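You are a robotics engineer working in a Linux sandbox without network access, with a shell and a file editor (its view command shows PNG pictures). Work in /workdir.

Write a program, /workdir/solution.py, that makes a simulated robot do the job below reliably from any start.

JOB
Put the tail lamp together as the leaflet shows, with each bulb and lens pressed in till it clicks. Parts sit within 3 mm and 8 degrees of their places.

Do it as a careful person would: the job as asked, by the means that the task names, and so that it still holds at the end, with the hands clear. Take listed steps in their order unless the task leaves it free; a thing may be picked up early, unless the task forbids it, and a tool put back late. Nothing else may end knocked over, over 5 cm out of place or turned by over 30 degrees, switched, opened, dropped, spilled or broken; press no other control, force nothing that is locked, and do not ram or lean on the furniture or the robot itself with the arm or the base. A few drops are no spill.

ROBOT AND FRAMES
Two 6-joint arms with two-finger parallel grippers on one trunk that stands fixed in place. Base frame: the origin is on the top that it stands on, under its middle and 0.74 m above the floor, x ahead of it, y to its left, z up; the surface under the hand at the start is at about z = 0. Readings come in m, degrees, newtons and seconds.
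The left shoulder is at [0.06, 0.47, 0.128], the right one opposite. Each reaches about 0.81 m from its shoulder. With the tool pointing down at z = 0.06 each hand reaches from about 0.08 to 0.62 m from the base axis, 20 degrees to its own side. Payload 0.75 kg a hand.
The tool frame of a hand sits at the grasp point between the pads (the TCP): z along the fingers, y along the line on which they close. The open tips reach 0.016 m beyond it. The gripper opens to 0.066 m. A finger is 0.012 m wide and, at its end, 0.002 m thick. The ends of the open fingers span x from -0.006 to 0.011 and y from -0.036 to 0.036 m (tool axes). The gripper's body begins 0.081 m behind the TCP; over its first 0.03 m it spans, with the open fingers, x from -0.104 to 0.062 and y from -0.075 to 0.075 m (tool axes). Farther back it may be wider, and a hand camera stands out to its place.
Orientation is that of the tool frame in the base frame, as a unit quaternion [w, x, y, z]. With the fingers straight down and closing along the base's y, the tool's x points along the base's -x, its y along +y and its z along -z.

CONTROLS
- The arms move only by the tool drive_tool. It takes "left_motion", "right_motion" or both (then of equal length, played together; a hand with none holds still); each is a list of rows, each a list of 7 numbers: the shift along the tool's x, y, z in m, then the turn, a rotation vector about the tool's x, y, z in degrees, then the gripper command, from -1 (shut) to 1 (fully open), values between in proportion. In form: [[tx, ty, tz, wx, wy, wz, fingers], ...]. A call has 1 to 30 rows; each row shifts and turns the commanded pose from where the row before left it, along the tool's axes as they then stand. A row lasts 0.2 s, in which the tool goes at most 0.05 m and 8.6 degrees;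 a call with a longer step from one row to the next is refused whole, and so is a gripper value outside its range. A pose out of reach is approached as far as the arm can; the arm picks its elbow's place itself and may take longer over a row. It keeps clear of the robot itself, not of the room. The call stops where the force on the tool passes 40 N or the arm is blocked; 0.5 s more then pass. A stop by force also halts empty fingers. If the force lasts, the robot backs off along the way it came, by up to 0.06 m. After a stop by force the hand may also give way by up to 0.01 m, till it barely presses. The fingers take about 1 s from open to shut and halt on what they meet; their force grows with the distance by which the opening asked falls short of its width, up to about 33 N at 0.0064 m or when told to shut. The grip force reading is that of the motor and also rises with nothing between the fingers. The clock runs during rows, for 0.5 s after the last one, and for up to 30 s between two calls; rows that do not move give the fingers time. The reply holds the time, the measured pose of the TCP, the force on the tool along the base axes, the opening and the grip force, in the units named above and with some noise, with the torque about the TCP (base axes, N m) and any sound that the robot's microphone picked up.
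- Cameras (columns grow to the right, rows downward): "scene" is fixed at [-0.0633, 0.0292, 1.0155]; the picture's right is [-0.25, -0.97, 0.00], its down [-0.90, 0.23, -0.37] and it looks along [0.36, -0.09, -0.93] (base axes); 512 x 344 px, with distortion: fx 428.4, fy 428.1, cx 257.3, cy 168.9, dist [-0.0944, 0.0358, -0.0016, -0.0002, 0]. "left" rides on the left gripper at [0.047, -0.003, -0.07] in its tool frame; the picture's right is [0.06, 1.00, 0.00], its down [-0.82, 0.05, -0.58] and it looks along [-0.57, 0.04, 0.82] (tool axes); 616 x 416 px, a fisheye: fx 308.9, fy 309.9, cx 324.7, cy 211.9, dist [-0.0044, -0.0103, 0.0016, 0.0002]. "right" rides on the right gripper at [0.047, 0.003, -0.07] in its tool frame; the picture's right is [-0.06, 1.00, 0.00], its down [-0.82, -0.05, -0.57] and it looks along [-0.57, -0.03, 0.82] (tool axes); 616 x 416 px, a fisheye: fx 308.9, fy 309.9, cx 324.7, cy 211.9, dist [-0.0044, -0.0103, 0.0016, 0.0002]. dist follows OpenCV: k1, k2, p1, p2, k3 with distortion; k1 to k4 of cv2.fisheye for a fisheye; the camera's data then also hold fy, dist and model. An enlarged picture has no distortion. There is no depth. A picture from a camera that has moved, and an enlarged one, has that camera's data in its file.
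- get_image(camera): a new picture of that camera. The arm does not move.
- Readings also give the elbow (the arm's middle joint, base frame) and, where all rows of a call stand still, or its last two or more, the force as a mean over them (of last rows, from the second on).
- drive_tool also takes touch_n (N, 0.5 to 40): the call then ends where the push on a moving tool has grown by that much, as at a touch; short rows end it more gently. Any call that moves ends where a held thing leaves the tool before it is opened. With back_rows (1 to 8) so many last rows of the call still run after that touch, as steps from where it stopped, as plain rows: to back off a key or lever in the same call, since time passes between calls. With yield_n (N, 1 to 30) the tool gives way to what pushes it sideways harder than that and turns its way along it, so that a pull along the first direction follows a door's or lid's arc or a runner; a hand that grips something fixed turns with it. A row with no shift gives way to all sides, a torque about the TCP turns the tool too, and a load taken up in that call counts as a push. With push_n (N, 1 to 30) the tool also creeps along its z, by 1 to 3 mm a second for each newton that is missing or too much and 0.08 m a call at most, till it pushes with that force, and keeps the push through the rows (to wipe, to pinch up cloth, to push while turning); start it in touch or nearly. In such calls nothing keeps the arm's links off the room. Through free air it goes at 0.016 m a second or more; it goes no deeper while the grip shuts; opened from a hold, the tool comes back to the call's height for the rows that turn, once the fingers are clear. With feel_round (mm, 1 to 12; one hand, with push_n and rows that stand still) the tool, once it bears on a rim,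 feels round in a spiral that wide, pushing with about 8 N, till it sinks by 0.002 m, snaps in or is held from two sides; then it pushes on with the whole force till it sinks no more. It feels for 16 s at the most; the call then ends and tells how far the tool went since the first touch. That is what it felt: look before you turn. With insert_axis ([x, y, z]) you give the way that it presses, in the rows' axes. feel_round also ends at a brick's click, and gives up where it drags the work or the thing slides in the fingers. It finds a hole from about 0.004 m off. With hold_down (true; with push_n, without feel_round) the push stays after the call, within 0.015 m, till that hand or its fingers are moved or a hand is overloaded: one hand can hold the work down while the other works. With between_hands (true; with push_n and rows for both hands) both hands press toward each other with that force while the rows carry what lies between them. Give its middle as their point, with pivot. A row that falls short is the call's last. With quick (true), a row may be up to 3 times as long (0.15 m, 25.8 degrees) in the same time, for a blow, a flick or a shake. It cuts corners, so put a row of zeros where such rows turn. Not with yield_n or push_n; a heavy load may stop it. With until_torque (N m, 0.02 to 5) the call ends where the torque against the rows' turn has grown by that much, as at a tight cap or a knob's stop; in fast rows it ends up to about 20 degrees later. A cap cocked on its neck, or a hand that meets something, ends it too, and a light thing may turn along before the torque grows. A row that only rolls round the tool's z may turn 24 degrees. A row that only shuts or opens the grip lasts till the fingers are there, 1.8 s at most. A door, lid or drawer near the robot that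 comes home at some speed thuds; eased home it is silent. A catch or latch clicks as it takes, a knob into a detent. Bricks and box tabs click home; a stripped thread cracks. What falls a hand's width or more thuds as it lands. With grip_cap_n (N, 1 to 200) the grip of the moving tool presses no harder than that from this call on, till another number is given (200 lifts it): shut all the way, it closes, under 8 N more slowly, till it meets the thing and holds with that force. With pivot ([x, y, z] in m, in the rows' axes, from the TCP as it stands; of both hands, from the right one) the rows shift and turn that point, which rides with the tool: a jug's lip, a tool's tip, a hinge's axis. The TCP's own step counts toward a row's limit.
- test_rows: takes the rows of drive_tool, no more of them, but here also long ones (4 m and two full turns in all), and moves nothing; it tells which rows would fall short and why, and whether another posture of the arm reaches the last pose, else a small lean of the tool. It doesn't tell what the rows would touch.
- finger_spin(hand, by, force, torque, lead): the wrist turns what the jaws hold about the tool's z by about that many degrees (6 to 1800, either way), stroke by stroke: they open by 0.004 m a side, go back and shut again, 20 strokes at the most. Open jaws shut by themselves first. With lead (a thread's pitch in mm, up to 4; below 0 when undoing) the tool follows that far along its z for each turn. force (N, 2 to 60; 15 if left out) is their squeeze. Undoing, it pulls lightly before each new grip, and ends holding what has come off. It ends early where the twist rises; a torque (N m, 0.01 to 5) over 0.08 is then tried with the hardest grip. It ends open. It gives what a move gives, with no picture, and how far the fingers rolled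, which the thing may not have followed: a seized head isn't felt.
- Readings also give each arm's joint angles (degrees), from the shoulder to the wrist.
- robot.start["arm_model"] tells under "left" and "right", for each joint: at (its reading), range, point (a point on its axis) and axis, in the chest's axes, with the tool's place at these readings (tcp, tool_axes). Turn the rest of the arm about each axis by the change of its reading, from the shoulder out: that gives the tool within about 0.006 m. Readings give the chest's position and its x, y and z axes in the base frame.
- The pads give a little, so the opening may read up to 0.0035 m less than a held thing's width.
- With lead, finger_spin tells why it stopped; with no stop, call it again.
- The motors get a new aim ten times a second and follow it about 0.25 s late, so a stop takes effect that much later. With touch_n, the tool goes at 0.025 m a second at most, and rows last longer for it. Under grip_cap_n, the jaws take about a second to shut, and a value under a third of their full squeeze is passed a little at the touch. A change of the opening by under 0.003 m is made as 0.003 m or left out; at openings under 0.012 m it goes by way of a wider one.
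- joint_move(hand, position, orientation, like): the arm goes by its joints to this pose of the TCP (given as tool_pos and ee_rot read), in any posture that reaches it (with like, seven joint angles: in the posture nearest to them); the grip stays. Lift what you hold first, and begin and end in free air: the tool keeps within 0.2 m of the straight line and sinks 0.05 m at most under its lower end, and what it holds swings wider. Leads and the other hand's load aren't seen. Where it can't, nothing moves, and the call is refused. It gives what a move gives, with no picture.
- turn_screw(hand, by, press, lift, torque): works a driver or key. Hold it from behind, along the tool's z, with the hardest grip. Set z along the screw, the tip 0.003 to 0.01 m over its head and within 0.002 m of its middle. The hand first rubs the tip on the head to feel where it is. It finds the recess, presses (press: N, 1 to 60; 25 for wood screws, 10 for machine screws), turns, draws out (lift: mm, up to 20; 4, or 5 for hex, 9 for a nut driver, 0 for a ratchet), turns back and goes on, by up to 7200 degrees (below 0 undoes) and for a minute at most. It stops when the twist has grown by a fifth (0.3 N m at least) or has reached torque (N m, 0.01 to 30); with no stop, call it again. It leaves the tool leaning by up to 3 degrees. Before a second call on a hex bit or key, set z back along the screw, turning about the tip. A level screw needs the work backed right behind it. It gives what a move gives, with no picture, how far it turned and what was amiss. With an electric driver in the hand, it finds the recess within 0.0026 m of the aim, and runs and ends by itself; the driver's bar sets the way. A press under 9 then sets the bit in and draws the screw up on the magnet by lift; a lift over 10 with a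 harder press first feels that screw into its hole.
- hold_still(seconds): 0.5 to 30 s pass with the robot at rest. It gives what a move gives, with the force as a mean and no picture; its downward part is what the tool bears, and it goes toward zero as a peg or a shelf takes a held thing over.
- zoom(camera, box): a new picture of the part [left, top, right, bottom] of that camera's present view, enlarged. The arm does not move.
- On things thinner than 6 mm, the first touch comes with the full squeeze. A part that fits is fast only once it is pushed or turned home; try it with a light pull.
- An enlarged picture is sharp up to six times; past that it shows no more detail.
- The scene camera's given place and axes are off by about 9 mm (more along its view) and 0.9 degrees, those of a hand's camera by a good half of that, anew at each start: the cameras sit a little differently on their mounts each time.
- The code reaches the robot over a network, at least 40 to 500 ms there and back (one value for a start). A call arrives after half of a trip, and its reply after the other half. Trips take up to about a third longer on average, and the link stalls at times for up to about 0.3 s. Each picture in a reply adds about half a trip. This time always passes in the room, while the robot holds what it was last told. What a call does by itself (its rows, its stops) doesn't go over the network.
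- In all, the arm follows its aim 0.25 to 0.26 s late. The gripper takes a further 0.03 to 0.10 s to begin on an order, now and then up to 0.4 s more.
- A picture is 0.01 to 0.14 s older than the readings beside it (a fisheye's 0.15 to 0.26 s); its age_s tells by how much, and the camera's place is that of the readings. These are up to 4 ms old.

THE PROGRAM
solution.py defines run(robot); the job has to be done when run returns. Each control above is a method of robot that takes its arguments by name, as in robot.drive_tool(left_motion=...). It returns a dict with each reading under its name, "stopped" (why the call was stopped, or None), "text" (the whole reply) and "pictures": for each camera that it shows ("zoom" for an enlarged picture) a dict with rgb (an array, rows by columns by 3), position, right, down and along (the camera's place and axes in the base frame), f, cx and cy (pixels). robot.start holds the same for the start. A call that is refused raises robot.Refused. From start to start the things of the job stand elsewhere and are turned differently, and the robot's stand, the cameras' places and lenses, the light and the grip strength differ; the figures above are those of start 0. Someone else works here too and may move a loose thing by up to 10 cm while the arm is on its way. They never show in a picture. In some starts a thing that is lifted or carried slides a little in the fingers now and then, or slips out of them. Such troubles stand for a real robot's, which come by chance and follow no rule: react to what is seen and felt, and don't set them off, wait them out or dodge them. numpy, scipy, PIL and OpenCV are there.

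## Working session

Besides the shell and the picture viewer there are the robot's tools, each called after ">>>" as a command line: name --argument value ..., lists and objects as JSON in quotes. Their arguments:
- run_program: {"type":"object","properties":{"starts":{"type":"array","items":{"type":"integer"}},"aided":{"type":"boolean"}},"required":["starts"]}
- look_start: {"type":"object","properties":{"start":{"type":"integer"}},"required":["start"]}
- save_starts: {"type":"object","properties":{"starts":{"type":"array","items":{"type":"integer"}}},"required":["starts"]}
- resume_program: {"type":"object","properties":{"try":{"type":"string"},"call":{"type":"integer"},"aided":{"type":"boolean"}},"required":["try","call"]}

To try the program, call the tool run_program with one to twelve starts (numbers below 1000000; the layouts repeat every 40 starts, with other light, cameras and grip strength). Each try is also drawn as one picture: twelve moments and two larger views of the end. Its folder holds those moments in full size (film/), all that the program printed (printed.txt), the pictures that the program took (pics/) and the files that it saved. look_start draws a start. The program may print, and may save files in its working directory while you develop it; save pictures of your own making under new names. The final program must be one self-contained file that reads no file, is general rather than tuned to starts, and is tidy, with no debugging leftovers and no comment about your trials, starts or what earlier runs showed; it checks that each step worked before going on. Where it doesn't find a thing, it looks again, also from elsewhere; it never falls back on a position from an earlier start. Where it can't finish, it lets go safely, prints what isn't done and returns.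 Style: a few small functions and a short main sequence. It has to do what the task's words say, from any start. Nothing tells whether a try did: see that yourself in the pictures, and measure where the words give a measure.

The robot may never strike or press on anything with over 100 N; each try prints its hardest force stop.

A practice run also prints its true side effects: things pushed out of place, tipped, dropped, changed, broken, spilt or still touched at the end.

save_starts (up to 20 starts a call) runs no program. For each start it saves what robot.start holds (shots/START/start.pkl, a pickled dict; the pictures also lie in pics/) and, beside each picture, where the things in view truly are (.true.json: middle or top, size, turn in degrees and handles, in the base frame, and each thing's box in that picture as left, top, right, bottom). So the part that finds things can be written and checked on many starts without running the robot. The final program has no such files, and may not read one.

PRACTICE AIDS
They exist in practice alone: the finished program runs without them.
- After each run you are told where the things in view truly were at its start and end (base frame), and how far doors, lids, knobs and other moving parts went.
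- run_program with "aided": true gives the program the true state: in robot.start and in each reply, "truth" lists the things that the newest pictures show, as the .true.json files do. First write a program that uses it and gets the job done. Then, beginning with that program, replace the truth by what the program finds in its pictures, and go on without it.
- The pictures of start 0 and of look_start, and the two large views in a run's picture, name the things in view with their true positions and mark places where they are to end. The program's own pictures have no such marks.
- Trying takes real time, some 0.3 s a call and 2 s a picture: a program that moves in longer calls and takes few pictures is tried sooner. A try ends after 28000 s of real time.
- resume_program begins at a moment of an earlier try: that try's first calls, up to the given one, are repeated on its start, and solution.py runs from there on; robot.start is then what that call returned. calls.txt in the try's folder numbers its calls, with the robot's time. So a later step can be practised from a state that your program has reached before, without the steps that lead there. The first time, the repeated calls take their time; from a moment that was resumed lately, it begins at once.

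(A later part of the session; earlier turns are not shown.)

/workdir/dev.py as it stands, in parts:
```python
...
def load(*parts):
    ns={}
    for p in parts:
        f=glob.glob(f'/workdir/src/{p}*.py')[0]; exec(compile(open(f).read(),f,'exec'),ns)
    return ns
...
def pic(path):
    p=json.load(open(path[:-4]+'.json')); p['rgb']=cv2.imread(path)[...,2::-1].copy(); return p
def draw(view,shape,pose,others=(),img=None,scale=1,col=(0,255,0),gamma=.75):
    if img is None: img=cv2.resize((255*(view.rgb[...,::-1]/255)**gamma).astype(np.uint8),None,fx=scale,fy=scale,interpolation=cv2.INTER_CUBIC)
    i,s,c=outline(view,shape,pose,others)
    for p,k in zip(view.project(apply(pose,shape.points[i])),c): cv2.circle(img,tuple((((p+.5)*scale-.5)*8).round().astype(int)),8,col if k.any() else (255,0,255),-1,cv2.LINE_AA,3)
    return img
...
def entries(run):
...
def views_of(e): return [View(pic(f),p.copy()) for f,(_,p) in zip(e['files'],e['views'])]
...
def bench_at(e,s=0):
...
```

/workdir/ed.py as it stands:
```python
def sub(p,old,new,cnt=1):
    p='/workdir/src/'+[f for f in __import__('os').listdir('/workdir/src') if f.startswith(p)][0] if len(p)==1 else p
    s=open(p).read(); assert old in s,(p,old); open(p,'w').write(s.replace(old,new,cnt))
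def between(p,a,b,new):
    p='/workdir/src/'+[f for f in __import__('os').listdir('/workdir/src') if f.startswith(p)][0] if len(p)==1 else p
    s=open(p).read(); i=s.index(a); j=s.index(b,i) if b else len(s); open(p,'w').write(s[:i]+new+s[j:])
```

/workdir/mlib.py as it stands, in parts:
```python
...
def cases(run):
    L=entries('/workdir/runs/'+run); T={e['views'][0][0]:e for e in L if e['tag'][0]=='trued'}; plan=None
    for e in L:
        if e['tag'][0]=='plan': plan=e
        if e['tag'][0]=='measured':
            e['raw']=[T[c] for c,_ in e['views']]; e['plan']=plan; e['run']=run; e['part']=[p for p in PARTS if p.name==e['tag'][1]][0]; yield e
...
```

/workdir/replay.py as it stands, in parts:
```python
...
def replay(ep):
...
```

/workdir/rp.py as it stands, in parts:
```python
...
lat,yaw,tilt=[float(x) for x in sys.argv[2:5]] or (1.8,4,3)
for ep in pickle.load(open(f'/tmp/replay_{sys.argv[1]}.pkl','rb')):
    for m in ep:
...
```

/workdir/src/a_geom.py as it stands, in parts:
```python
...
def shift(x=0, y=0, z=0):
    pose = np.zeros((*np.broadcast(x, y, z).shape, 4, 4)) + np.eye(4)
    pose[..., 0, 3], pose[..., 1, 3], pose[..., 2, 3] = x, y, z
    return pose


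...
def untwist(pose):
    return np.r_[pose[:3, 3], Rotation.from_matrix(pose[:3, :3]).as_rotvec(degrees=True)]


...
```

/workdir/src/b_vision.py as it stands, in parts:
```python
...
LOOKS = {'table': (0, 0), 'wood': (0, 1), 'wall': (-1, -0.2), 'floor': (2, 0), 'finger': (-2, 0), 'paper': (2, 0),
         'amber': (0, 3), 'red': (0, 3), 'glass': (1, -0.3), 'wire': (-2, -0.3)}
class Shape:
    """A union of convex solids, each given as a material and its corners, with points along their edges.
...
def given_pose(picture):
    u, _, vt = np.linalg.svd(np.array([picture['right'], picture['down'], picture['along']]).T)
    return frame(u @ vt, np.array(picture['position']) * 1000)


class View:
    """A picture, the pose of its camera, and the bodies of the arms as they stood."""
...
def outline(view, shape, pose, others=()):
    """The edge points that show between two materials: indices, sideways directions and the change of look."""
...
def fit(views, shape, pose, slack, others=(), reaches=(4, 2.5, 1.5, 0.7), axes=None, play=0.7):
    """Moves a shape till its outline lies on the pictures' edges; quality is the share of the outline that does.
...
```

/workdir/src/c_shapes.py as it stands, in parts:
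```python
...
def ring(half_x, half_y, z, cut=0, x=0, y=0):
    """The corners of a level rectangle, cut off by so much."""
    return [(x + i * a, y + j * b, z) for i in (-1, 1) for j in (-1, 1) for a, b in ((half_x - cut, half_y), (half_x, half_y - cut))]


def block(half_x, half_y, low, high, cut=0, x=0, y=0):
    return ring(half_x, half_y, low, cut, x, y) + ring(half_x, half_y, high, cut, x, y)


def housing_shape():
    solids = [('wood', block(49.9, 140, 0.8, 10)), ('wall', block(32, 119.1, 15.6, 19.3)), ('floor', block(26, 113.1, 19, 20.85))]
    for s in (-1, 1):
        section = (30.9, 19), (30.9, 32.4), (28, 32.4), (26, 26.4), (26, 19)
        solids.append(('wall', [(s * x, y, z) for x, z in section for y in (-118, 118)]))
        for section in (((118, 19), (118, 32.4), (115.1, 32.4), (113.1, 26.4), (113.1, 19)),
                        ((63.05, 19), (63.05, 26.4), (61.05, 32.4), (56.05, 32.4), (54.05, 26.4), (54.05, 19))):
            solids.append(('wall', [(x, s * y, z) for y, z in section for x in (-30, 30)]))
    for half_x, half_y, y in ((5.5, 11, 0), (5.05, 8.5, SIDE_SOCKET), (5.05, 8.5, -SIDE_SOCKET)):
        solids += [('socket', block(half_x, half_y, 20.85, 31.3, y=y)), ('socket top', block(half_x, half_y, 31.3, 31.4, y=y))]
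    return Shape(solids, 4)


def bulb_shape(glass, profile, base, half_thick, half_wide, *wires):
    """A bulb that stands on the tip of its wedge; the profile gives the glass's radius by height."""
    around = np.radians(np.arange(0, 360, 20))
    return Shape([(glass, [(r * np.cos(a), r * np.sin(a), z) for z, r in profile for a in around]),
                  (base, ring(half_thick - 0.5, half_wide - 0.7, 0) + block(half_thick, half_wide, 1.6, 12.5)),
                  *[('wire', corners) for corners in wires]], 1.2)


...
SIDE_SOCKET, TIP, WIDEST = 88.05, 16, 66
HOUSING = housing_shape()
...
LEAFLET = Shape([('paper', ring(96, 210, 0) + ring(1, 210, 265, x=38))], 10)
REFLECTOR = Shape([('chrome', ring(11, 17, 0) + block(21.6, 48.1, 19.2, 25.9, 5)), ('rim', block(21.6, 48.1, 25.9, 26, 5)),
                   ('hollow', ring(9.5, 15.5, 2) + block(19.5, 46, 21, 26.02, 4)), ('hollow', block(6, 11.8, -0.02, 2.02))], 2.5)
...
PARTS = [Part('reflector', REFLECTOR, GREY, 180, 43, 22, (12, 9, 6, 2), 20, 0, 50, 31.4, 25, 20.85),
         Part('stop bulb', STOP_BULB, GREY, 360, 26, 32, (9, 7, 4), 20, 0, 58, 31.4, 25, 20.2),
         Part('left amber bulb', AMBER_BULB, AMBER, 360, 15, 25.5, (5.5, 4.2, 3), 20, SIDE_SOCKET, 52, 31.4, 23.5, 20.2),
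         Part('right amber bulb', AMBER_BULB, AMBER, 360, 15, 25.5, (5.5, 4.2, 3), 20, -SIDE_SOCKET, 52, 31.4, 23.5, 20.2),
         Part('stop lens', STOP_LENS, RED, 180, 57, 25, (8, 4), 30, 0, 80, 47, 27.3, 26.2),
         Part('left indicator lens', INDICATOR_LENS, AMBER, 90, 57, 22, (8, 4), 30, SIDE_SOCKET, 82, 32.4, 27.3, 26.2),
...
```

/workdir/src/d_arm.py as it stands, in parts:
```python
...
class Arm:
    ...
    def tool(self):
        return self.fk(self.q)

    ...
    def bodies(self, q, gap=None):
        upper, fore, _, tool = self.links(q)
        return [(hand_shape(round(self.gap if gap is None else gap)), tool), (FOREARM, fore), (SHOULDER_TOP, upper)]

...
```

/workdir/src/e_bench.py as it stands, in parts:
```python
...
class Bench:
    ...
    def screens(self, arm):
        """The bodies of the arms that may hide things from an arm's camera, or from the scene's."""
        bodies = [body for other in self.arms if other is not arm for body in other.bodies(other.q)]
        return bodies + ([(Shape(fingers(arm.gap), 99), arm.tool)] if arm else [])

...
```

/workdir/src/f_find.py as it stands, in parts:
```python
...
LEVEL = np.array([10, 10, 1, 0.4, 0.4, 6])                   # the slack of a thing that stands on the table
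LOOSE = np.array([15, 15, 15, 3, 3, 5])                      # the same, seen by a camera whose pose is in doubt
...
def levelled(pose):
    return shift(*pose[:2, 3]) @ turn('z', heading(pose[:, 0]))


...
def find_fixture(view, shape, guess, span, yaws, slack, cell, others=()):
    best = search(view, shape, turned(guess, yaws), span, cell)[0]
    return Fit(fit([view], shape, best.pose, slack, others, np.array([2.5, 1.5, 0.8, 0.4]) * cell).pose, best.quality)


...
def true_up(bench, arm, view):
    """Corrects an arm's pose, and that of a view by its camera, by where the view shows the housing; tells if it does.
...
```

```bash
cd /workdir && cat > t78.py <<'E'
# overlays of replayed measures: name run:call ...
from mlib import *
R=pickle.load(open(f'/tmp/replay_{sys.argv[1]}.pkl','rb')); ims=[]
for a in sys.argv[2:]:
    run,call=a.split(':'); m=[m for ep in R for m in ep if m['run']==run and m['call']==int(call)][0]
    e=[e for e in entries(run) if e['tag'][0]=='measured' and e['line'].split()[0]==call][0]; b=bench_at(e,3); part=[p for p in PARTS if p.name==m['part']][0]
    for v,T in list(zip(views_of(e),m['views']))[int(os.environ.get('FROM',0)):]:
        v.pose=T; arm=min(b.arms,key=lambda a:norm((a.tool@a.mount-T)[:3,3])); O=b.screens(arm); k=900/v.size[0]
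        im=draw(v,HOUSING,b.housing,[*O,(part.shape,m['pose']),*b.bodies('housing',part.name)],scale=k); im=draw(v,part.shape,m['pose'],O,img=im,scale=k,col=(255,255,0)); cv2.putText(im,a[9:],(5,20),0,.6,(255,255,255),2); ims.append(cv2.resize(im,(900,900)))
while len(ims)%2: ims.append(0*ims[0])
cv2.imwrite('v/a.png',np.vstack([np.hstack(ims[i:i+2]) for i in range(0,len(ims),2)]))
E
FROM=1 python3 t78.py d 035_start3:223 035_start3:243 035_start0:158 035_start35:269
```

```text
(no output)
```

View /workdir/v/a.png

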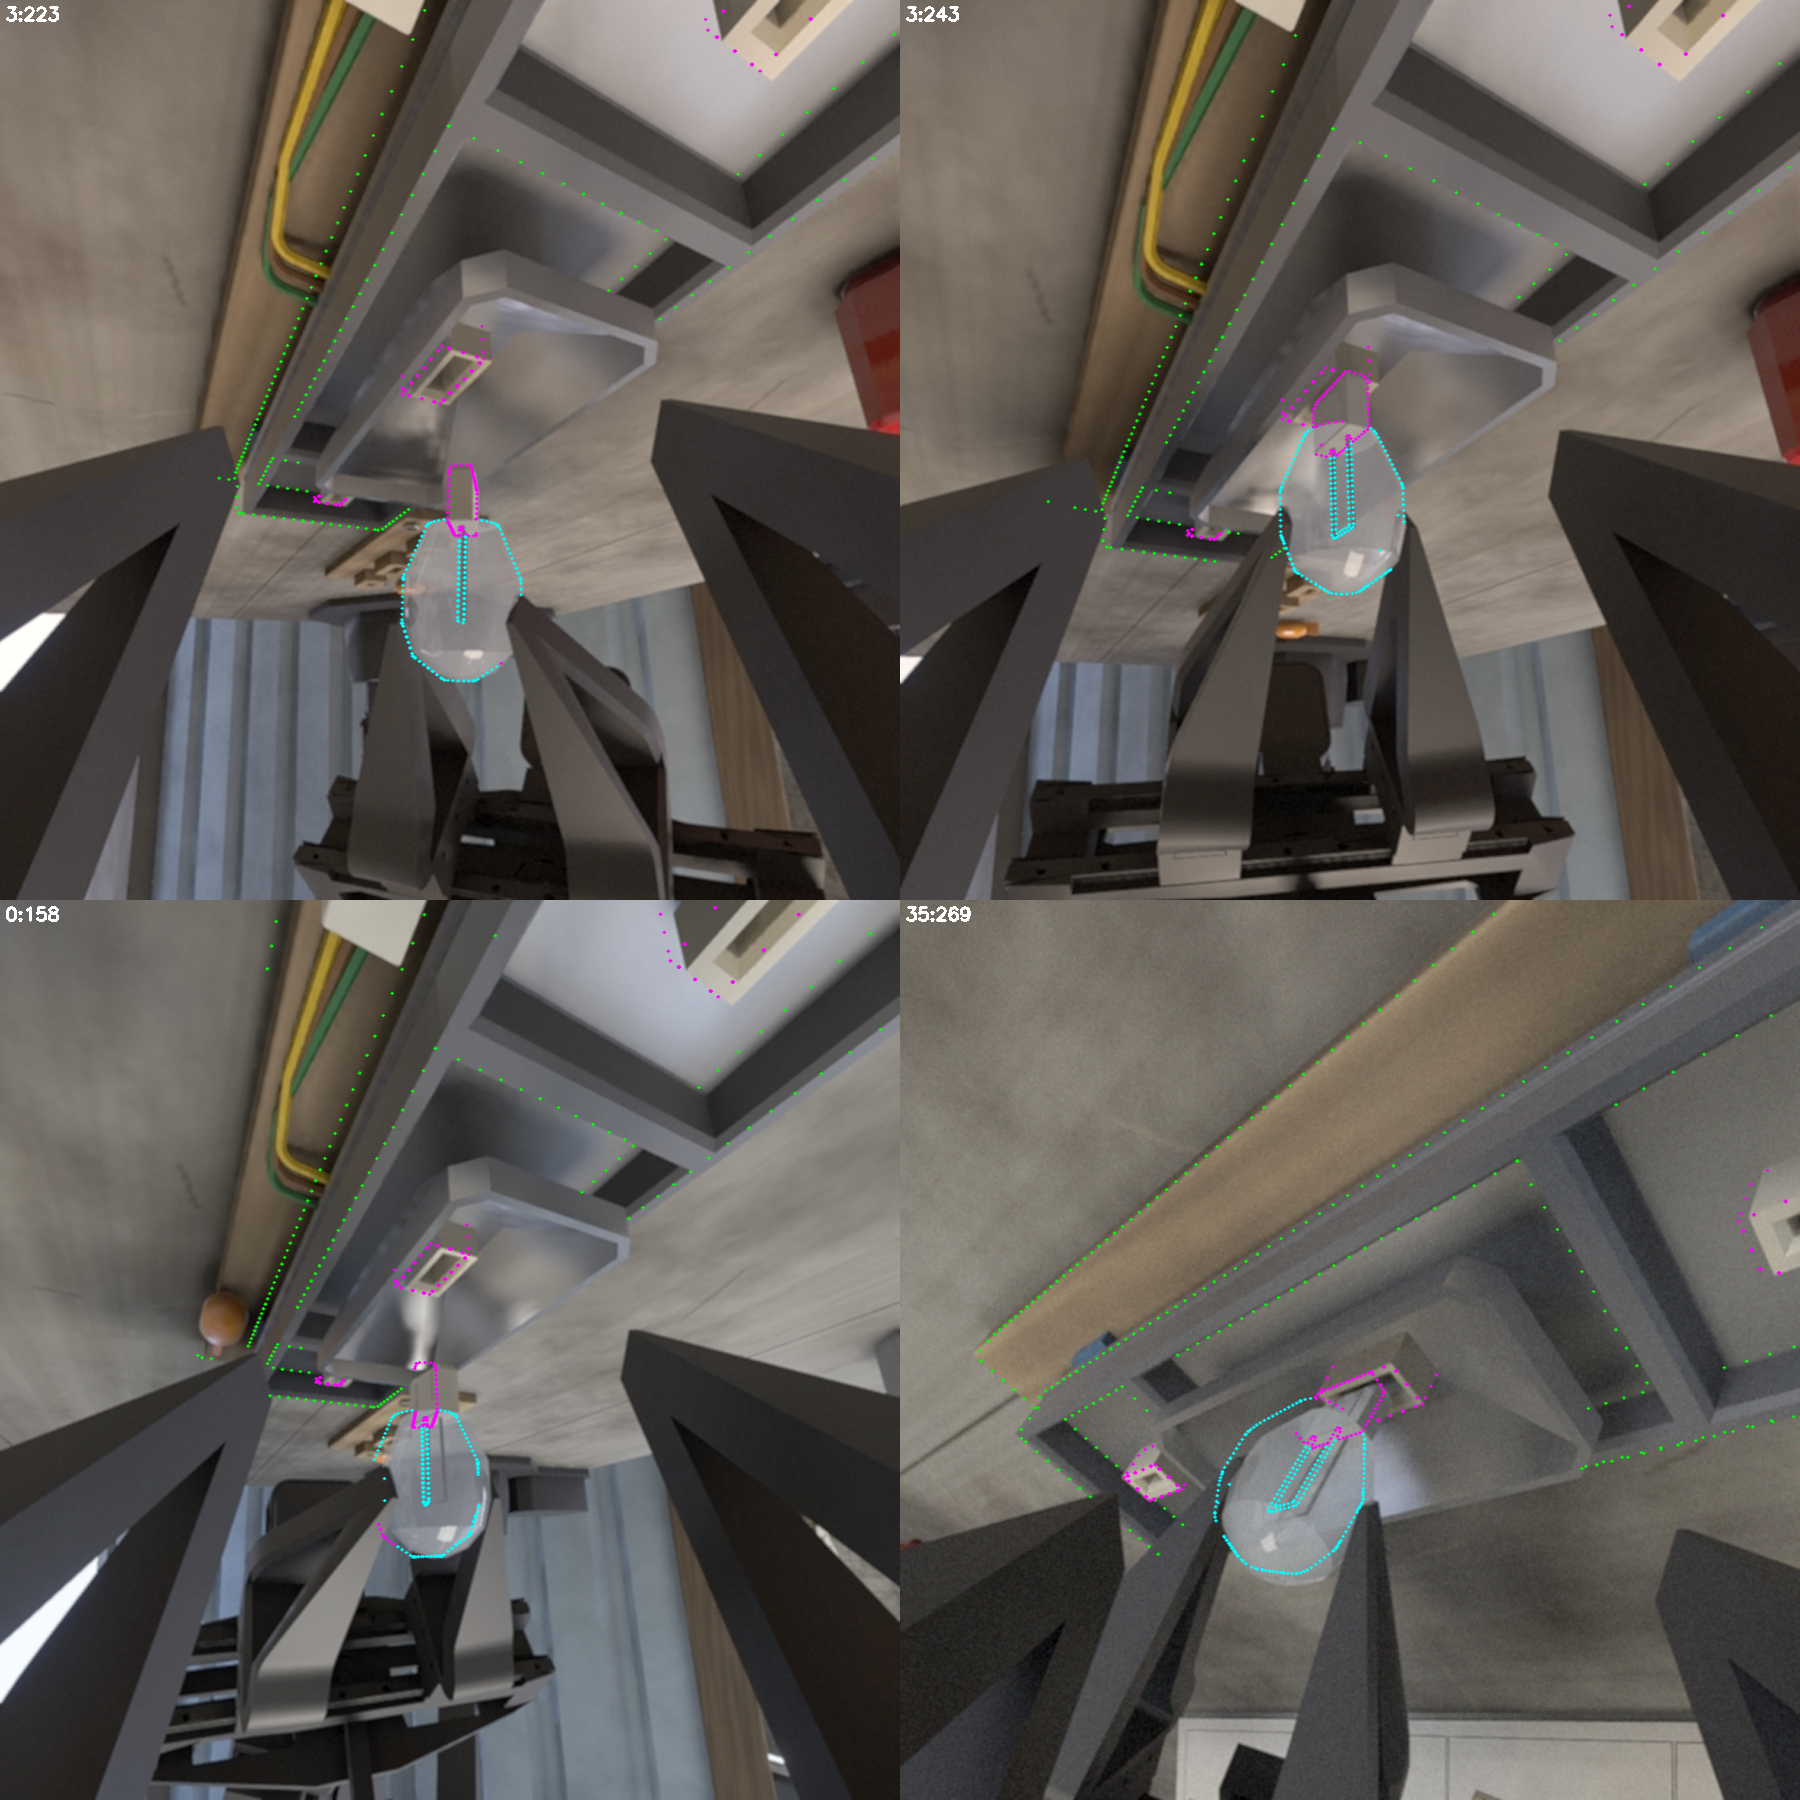

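```bash
cd /workdir && cat > t79.py <<'E'
# evaluate true_up (first looks only) by agreement between the two cameras on the held part, and against TRUE
import replay; from replay import *
NS['true_up']=replay._true_up
def variant(V):
    solids = [('wood', block(49.9, 140, 0.8, 10)), ('wall', block(32, 119.1, 15.6, 19.3)), ('floor', block(26, 113.1, 19, 20.85))]
    for s in (-1, 1):
        section = (30.9, 19), (30.9, 32.4), (28, 32.4), (26, 26.4), (26, 19)
        solids.append(('wall', [(s * x, y, z) for x, z in section for y in (-118, 118)]))
        for section in (((118, 19), (118, 32.4), (115.1, 32.4), (113.1, 26.4), (113.1, 19)),
                        ((63.05, 19), (63.05, 26.4), (61.05, 32.4), (56.05, 32.4), (54.05, 26.4), (54.05, 19))):
            solids.append(('wall', [(x, s * y, z) for y, z in section for x in (-30, 30)]))
        if 't' in V: solids+=[('top',block(1.45,118,32.38,32.42,x=29.45*s)),('top',block(30,1.45,32.38,32.42,y=116.55*s)),('top',block(30,2.5,32.38,32.42,y=58.55*s))]
    for half_x, half_y, y,hx,hy in ((5.5, 11, 0,3.3,8.7), (5.05, 8.5, SIDE_SOCKET,2.3,5.7), (5.05, 8.5, -SIDE_SOCKET,2.3,5.7)):
        solids += [('socket', block(half_x, half_y, 20.85, 31.3, y=y)), ('socket top', block(half_x, half_y, 31.3, 31.4, y=y))]
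        if 'h' in V: solids+=[('slot',block(hx,hy,31.38,31.42,y=y))]
    return Shape(solids, 4)
if __name__=='__main__':
    V=sys.argv[1]; H=variant(V); NS['HOUSING']=H; import dev; dev.HOUSING=H
    if 's' in V: LOOKS['top']=(-.5,-.2)
    ims=[]
    for a in sys.argv[2:]:
        run,call,k=a.split(':'); e=[e for e in entries(run) if e['tag'][0]=='measured' and e['line'].split()[0]==call][0]; b=bench_at(e,3)
        x=[e for e in entries(run) if e['tag'][0]=='calibrated'][-1]['tag'][1]
        for arm,own in zip(b.arms,x[:24].reshape(2,12)): arm.zero=arm.usual_zero=own[:6]
        v=views_of(e)[int(k)]; arm=min(b.arms,key=lambda a:norm((a.tool@a.mount-v.pose)[:3,3])); v.pose=arm.tool@arm.mount; v.arms=b.screens(arm)
        NS['log']=lambda *x,**k:print(a,round(x[1],2),x[2]); true_up(b,arm,v)
        ims.append(cv2.resize(draw(v,H,b.housing,[*v.arms,*b.bodies('housing')],scale=900/v.size[0]),(900,900)))
    cv2.imwrite('v/a.png',np.vstack([np.hstack(ims[i:i+2]) for i in range(0,len(ims),2)]))
E
for V in 0 t ts tsh; do echo $V; python3 t79.py $V 035_start3:219:1 035_start3:172:1 035_start0:152:1 035_start35:269:1; done
```

```text
0
t
ts
tshTraceback (most recent call last):
  File "/workdir/t79.py", line 3, in <module>
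    NS['true_up']=replay._true_up
                  ^^^^^^^^^^^^^^^
AttributeError: 'function' object has no attribute '_true_up'
Traceback (most recent call last):
  File "/workdir/t79.py", line 3, in <module>
    NS['true_up']=replay._true_up
                  ^^^^^^^^^^^^^^^
AttributeError: 'function' object has no attribute '_true_up'
Traceback (most recent call last):
  File "/workdir/t79.py", line 3, in <module>
    NS['true_up']=replay._true_up
                  ^^^^^^^^^^^^^^^
AttributeError: 'function' object has no attribute '_true_up'
Traceback (most recent call last):
  File "/workdir/t79.py", line 3, in <module>
    NS['true_up']=replay._true_up
                  ^^^^^^^^^^^^^^^
AttributeError: 'function' object has no attribute '_true_up'
```

View /workdir/v/a.png

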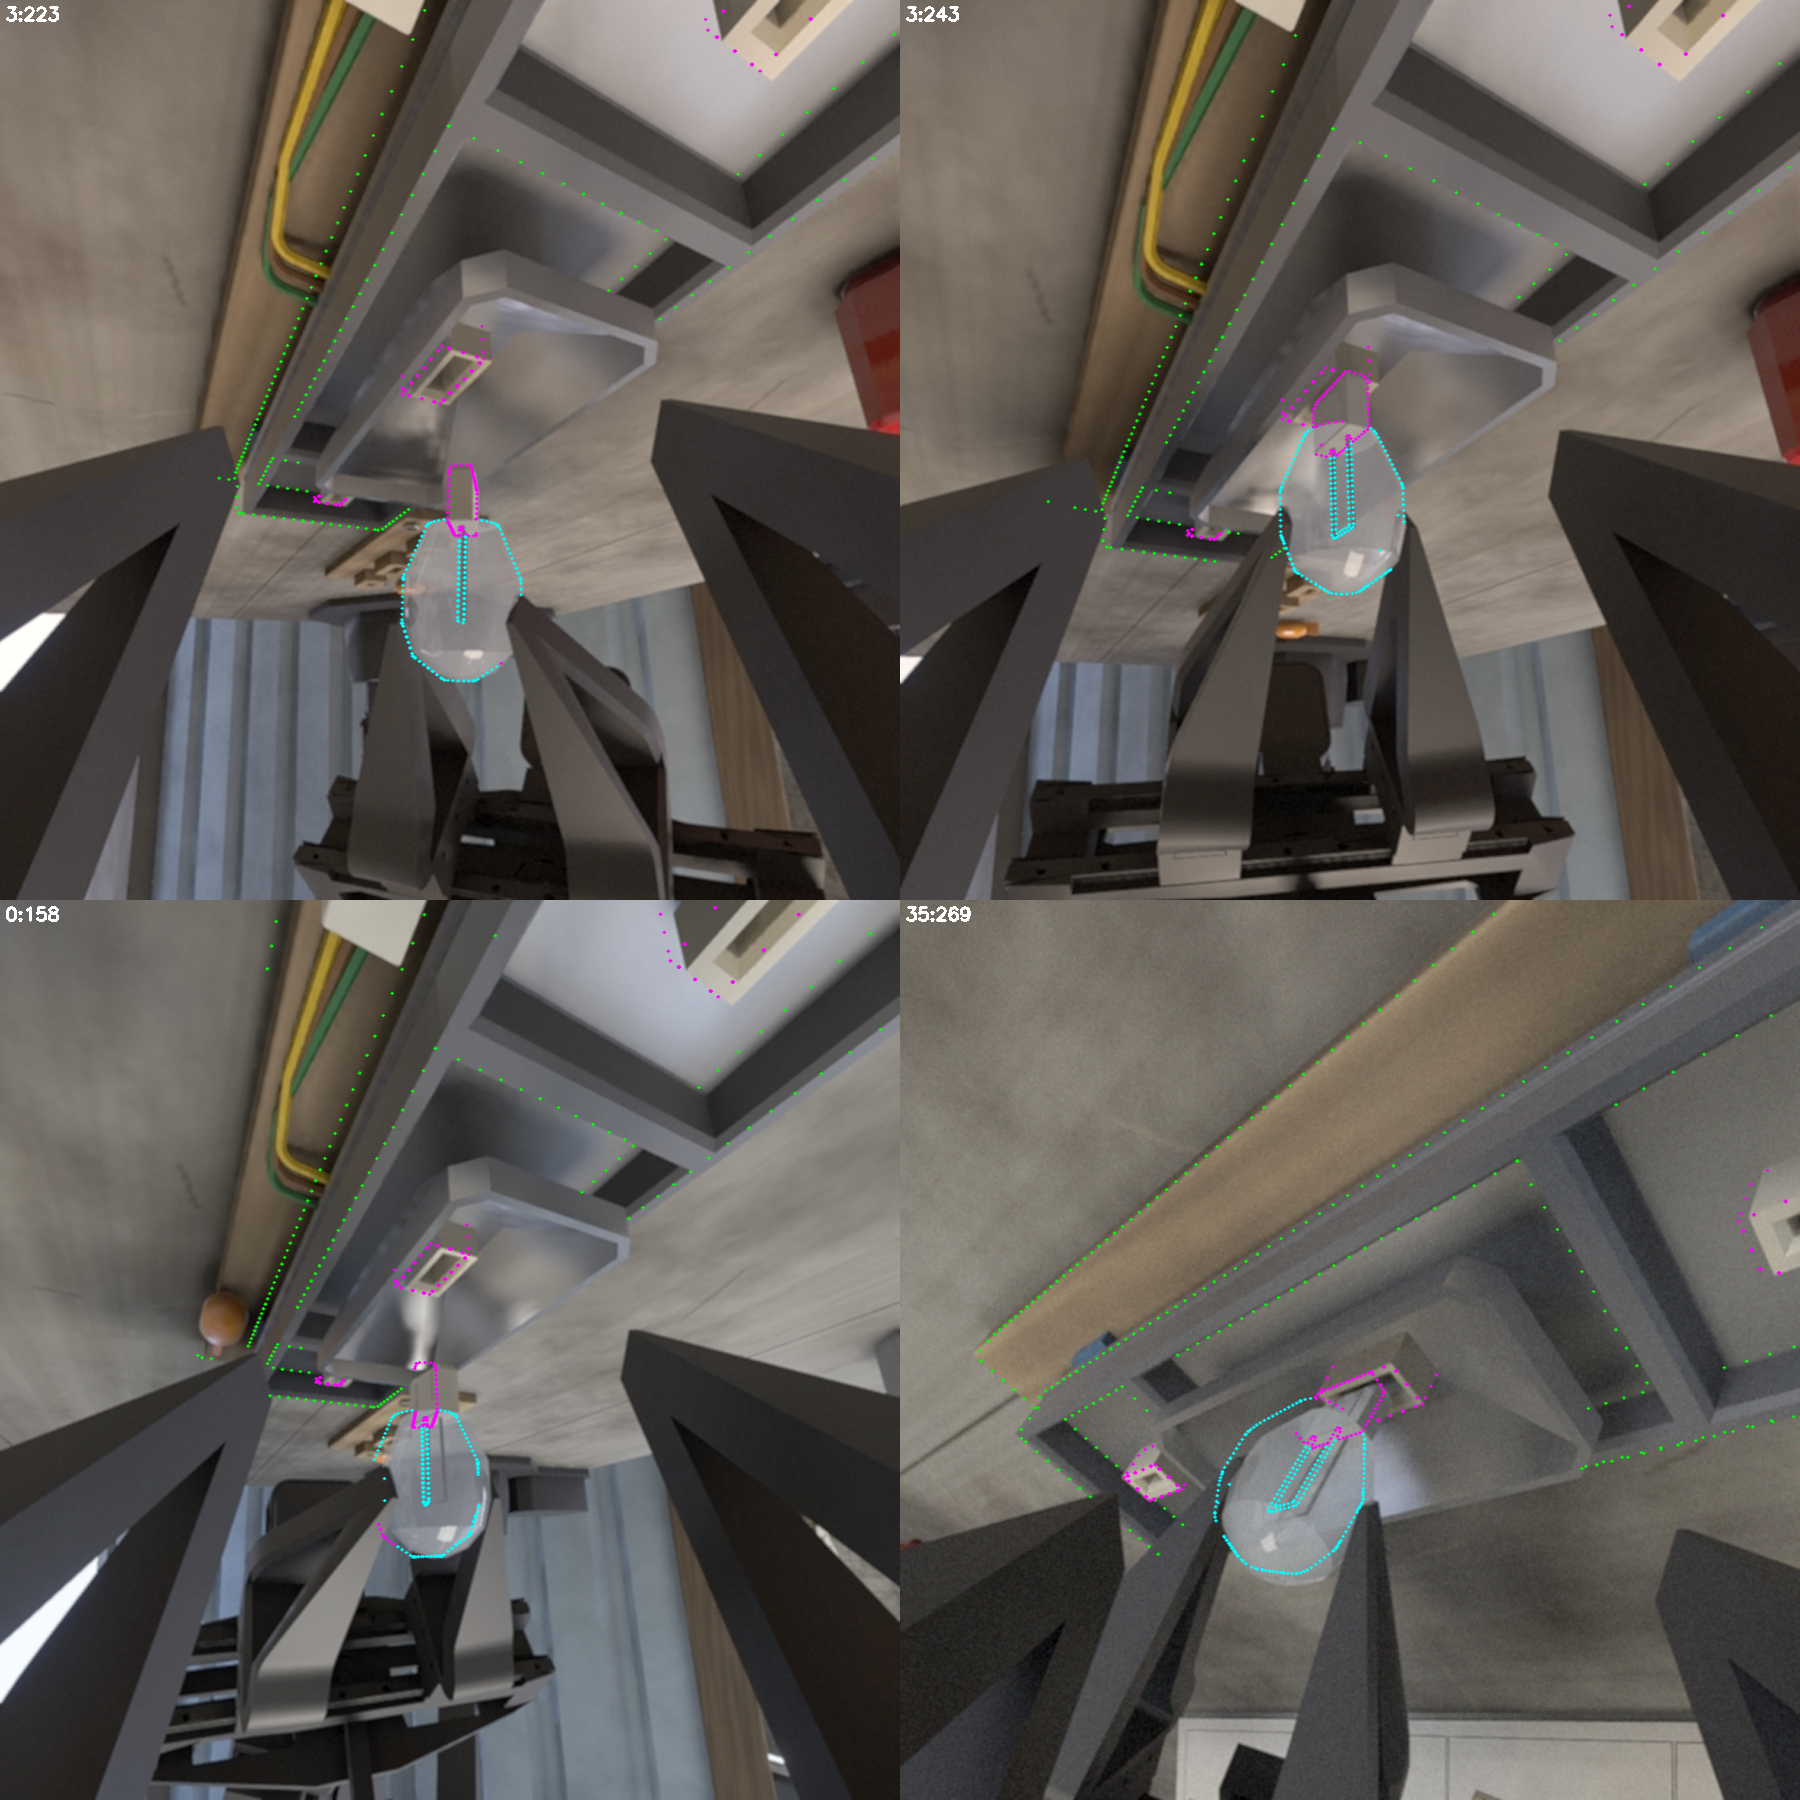

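```bash
cd /workdir && sed -i '2,3d' t79.py && sed -i '1a from mlib import *' t79.py && sed -i "s/NS\['HOUSING'\]=H; import dev; dev.HOUSING=H/NS['HOUSING']=H; import dev; dev.HOUSING=H/" t79.py && for V in 0 t ts tsh; do echo $V; python3 t79.py $V 035_start3:219:1 035_start3:172:1 035_start0:152:1 035_start35:269:1; done
```

```text
0
035_start3:219:1 0.78 [ 1.93 -2.48 -0.41 -0.86 -0.52  0.06]
035_start3:172:1 0.66 [-0.44 -0.38 -0.52 -0.61 -0.28  0.23]
035_start0:152:1 0.73 [ 2.25 -0.74 -0.76 -0.42 -0.56 -0.1 ]
035_start35:269:1 0.77 [ 0.86 -0.51 -1.12 -0.33 -0.47 -0.12]
t
035_start3:219:1 0.9 [-1.81 -1.89 -0.99 -0.63 -0.04  0.07]
035_start3:172:1 0.87 [-0.51 -0.45 -0.43 -0.56 -0.46  0.04]
035_start0:152:1 0.9 [-1.32 -0.3  -0.9  -0.12 -0.17 -0.01]
035_start35:269:1 0.91 [-0.52  1.01  0.35  0.14 -0.06  0.03]
ts
035_start3:219:1 0.72 [-1.78 -2.07 -1.02 -0.77  0.13  0.2 ]
035_start3:172:1 0.74 [-0.52 -0.44 -0.54 -0.56 -0.43 -0.  ]
035_start0:152:1 0.74 [-1.29 -0.31 -1.18 -0.27 -0.09 -0.09]
035_start35:269:1 0.67 [ 0.33  0.26 -0.48 -0.13 -0.12 -0.06]
tsh
035_start3:219:1 0.72 [-1.67 -1.97 -1.07 -0.74  0.01  0.04]
035_start3:172:1 0.74 [-0.49 -0.46 -0.46 -0.58 -0.41  0.02]
035_start0:152:1 0.75 [-0.6  -0.91 -0.69 -0.47 -0.63 -0.03]
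035_start35:269:1 0.68 [ 0.35  0.21 -0.51 -0.14 -0.12 -0.06]
```

```bash
cd /workdir && python3 t79.py th 035_start3:219:1 035_start3:172:1 035_start0:152:1 035_start35:269:1
```

```text
035_start3:219:1 0.89 [-1.86 -1.84 -1.04 -0.61 -0.08  0.03]
035_start3:172:1 0.88 [-0.53 -0.52 -0.44 -0.61 -0.49  0.13]
035_start0:152:1 0.89 [-1.02 -0.54 -0.89 -0.32 -0.48 -0.08]
035_start35:269:1 0.9 [-0.48  0.95  0.26  0.16 -0.09 -0.  ]
```

View /workdir/v/a.png

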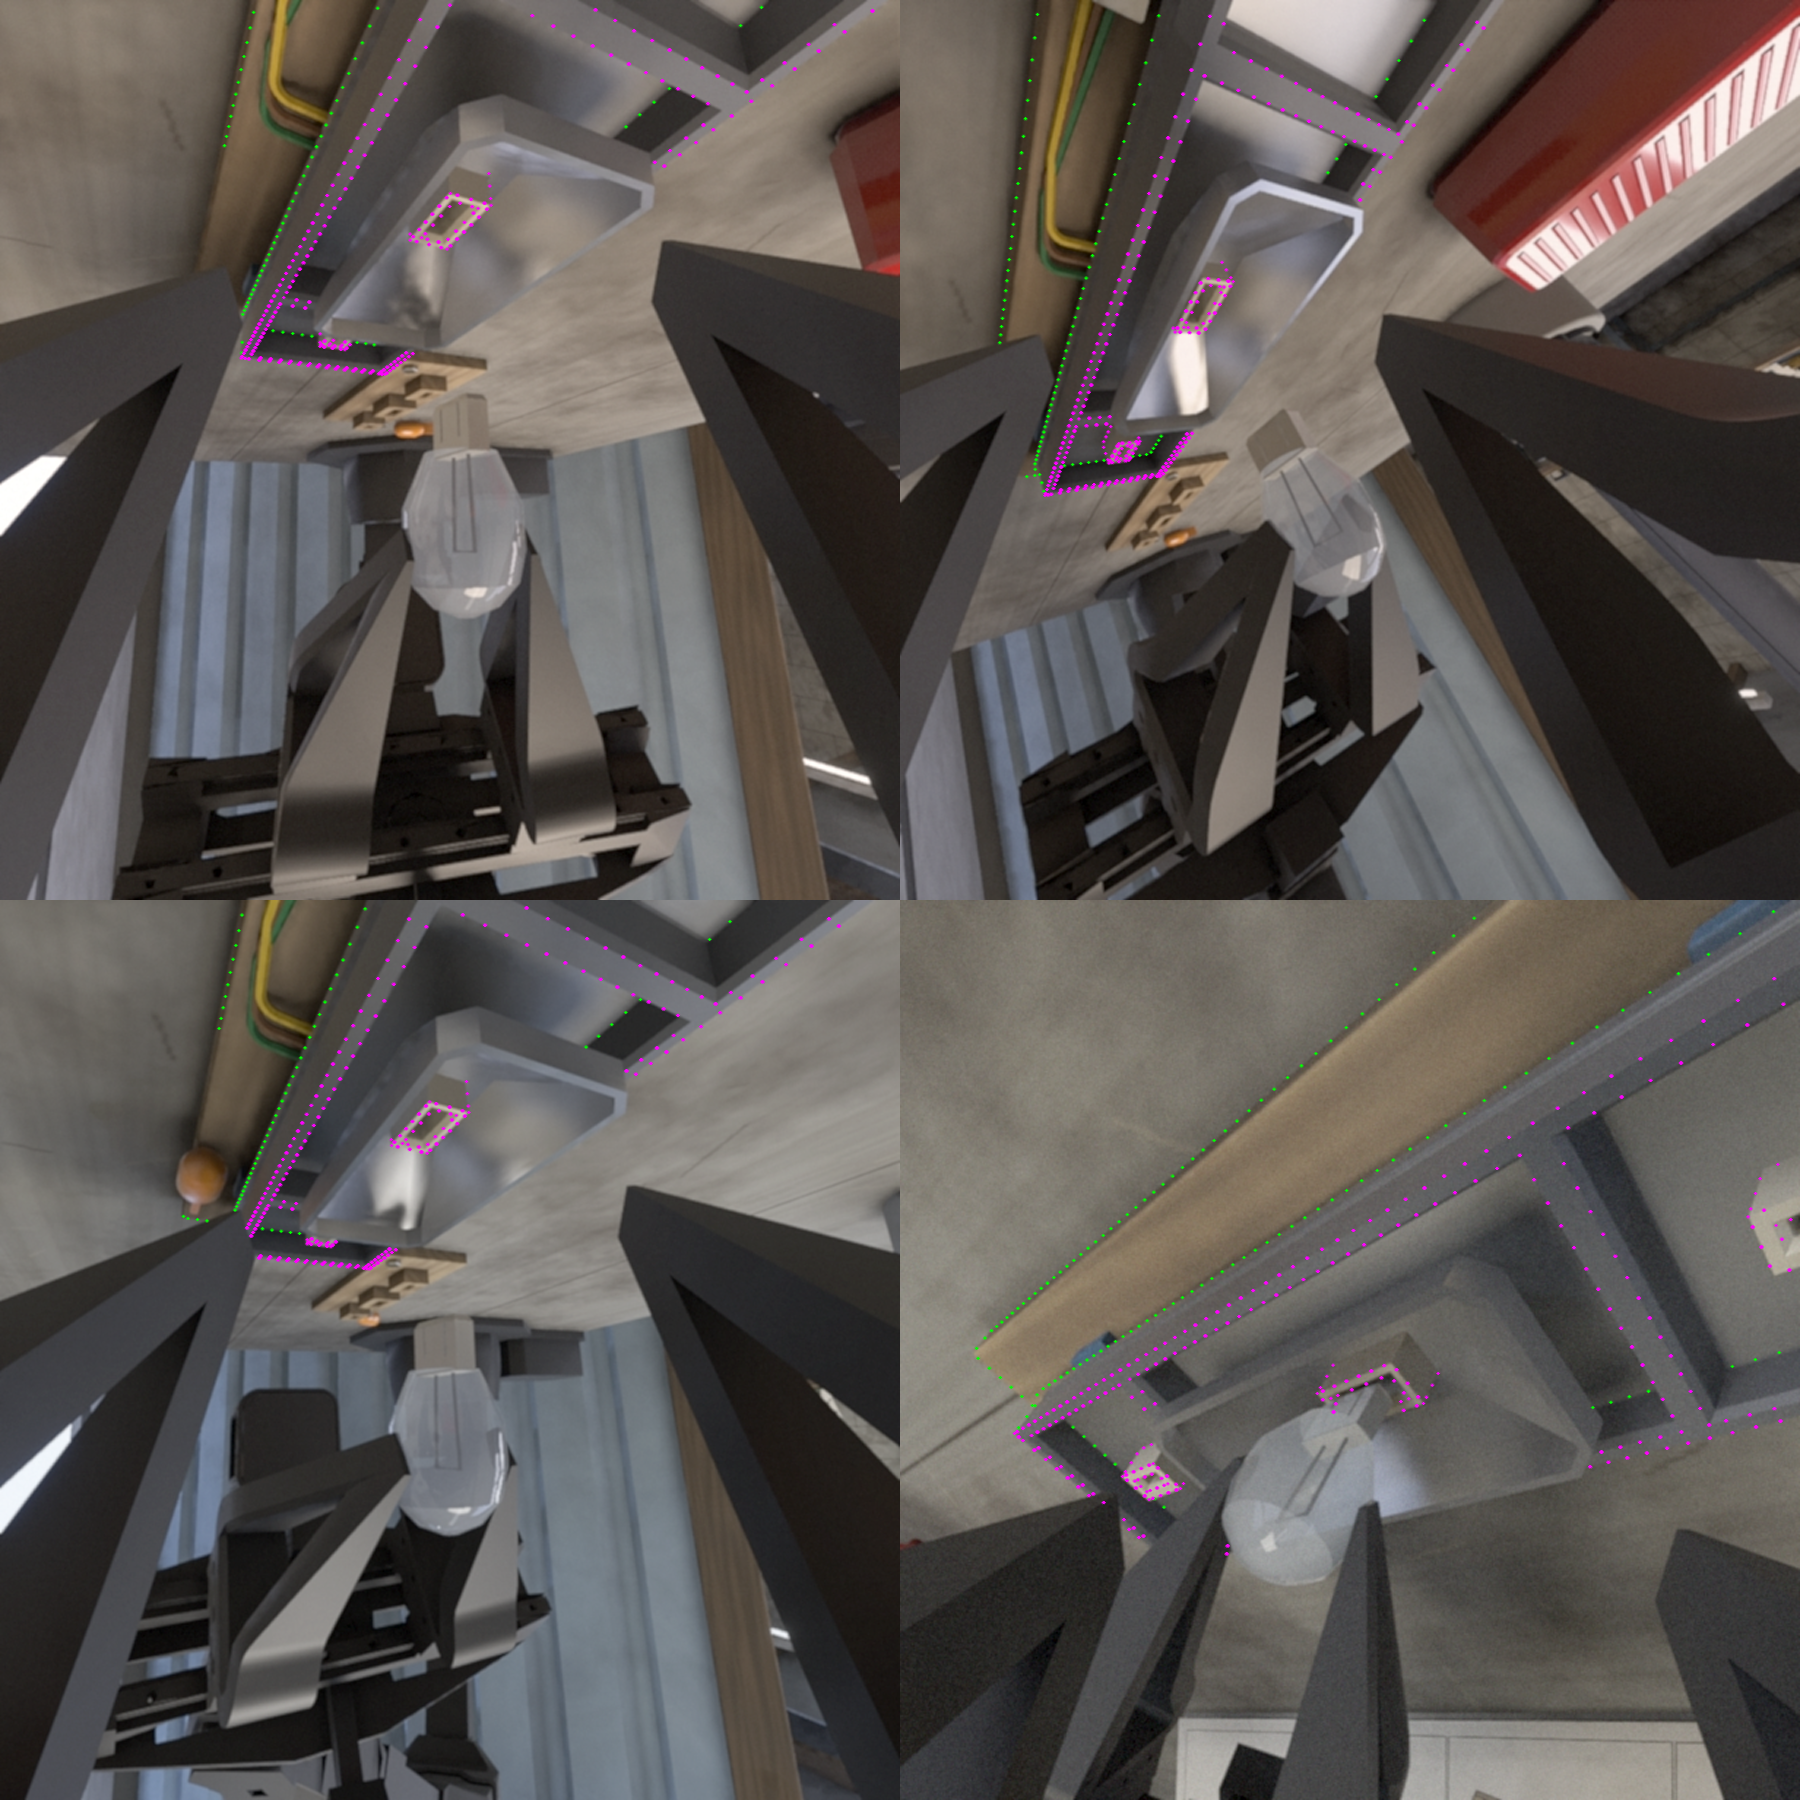

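```bash
cd /workdir && python3 - <<'E'
from ed import *
between('c','def housing_shape():','def bulb_shape','''def capped(material, corners):
    """A solid whose top counts as another material, so that the edges round the top belong to the outline."""
    top = max(z for _, _, z in corners)
    return [(material, corners), (material + ' top', [(x, y, z + d) for x, y, z in corners if z == top for d in (-0.02, 0.02)])]


def housing_shape():
    solids = [('wood', block(49.9, 140, 0.8, 10)), ('wall', block(32, 119.1, 15.6, 19.3)), ('floor', block(26, 113.1, 19, 20.85))]
    for s in (-1, 1):
        section = (30.9, 19), (30.9, 32.4), (28, 32.4), (26, 26.4), (26, 19)
        solids += capped('wall', [(s * x, y, z) for x, z in section for y in (-118, 118)])
        for section in (((118, 19), (118, 32.4), (115.1, 32.4), (113.1, 26.4), (113.1, 19)),
                        ((63.05, 19), (63.05, 26.4), (61.05, 32.4), (56.05, 32.4), (54.05, 26.4), (54.05, 19))):
            solids += capped('wall', [(x, s * y, z) for y, z in section for x in (-30, 30)])
        solids += capped('socket', block(5.05, 8.5, 20.85, 31.4, y=s * SIDE_SOCKET))
    return Shape(solids + capped('socket', block(5.5, 11, 20.85, 31.4)), 4)


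''')
sub('c',"""Shape([('chrome', ring(11, 17, 0) + block(21.6, 48.1, 19.2, 25.9, 5)), ('rim', block(21.6, 48.1, 25.9, 26, 5)),""","""Shape([*capped('chrome', ring(11, 17, 0) + block(21.6, 48.1, 19.2, 25.99, 5)),""")
E
cat > t80.py <<'E'
# replay the calibration's housing fits
from mlib import *
from multiprocessing import Pool
E=[e for g in sys.argv[1].split(',') for run in sorted(glob.glob('runs/'+g)) for e in entries(run[5:]) if e['tag'][0]=='housing' and not e.update(run=run[7:])]
def one(n):
    e=E[n]; b=bench_at(e,3); v=views_of(e)[0]; v.arms=b.screens(b.arms[e['tag'][1]=='right']); t=time.time()
    f=find_fixture(v,HOUSING,b.housing,60,range(-9,10,3),LOOSE,2.5)
    return e['run'],e['line'].split()[0],e['tag'][2],f.quality,untwist(inv(e['pose'])@f.pose),time.time()-t,fit([v],HOUSING,e['pose'],LOOSE/1000,(),(1,)).quality,fit([v],HOUSING,f.pose,LOOSE/1000,(),(1,)).quality
with Pool(2) as p: R=p.map(one,range(len(E)),1)
print(len(R),'q old',np.percentile([r[2] for r in R],(0,10,50)),'new',np.percentile([r[3] for r in R],(0,10,50)),'t',np.mean([r[5] for r in R]),'d',np.percentile(abs(np.array([r[4] for r in R])),90,0))
for r in R:
    if norm(r[4][:3])>2: print(r[0],r[1],round(r[2],2),round(r[3],2),r[4].round(1),round(r[6],2),round(r[7],2))
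E
time python3 t80.py '035_*'
cat > t81.py <<'E'
from mlib import *
from multiprocessing import Pool
F=pickle.load(open('fix.pkl','rb'))
def one(run):
    f=sorted(glob.glob(run+'/pics/*_zoom.png'),key=lambda p:int(os.path.basename(p).split('_')[0]))[2]; P=pic(f); v=View(P,given_pose(P))
    r=find_fixture(v,HOUSING,shift(280),150,range(-21,22,3),LEVEL,2); H=[e for e in entries(run[5:]) if e['tag'][0]=='housing'][0]['things']['housing']
    return run[7:],round(float(r.quality),2),untwist(inv(H)@levelled(r.pose))[[0,1,5]].round(1)
with Pool(2) as p: R=p.map(one,sorted(glob.glob('runs/03[345]_*')))
print(sorted(r[1] for r in R)[:5],[r for r in R if norm(r[2])>1.5])
E
python3 t81.py
```

```text
120 q old [0.53 0.68 0.74] new [0.58 0.72 0.82] t 0.9268717507521311 d [0.38 1.21 1.32 0.44 0.77 0.15]
5_start0 14 0.67 0.85 [-0.2  8.6  2.8 -0.8  0.7  0. ] 0.76 0.7
5_start0 29 0.76 0.84 [-0.  -1.6  1.5 -0.4  0.2  0.1] 0.73 0.79
5_start1 29 0.76 0.84 [ 0.3 -1.7  1.5 -0.4 -0.5  0.1] 0.75 0.84
5_start2 11 0.7 0.79 [ 1.6  3.2 -9.2  3.9  0.1  0.6] 0.87 0.67
5_start3 29 0.76 0.85 [ 0.  -2.   1.4 -0.7  0.4 -0. ] 0.74 0.77
5_start34 29 0.69 0.81 [ 0.2 -7.9  1.7  1.  -0.1 -0.1] 0.78 0.7
5_start4 14 0.73 0.88 [ 0.3  1.7  1.5  0.4 -0.4 -0.2] 0.76 0.81
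5_start6 22 0.82 0.94 [ 0.2 -0.4 -2.  -0.7 -0.4  0.1] 0.71 0.76
5_start6 26 0.83 0.79 [ 0.4 -1.  -2.8 -0.7 -4.  -0.1] 0.79 0.61
5_start9 29 0.81 0.85 [ 0.3 -1.8  1.5 -0.5 -0.7  0.1] 0.73 0.8
[0.75, 0.77, 0.78, 0.78, 0.8] [('3_start17', 0.82, array([-0.5,  2.3, -0.2])), ('3_start27', 0.77, array([-0.2,  1.5,  0.3])), ('3_start30', 0.88, array([-0.7,  1.7, -0.2])), ('3_start7', 0.75, array([-1.6,  3.7,  0.1])), ('4_start21', 0.85, array([ 1.1, -2.3, -0.8])), ('4_start33', 0.9, array([-0.5, -2.6, -0.1])), ('4_start39', 0.8, array([-1.6, -1.9,  0.3])), ('5_start1', 0.9, array([ 0.1, -2.9, -0.1])), ('5_start2', 0.88, array([-0.1,  3.2,  0. ]))]
real	1m1.027s
user	1m57.707s
sys	0m1.847s
```

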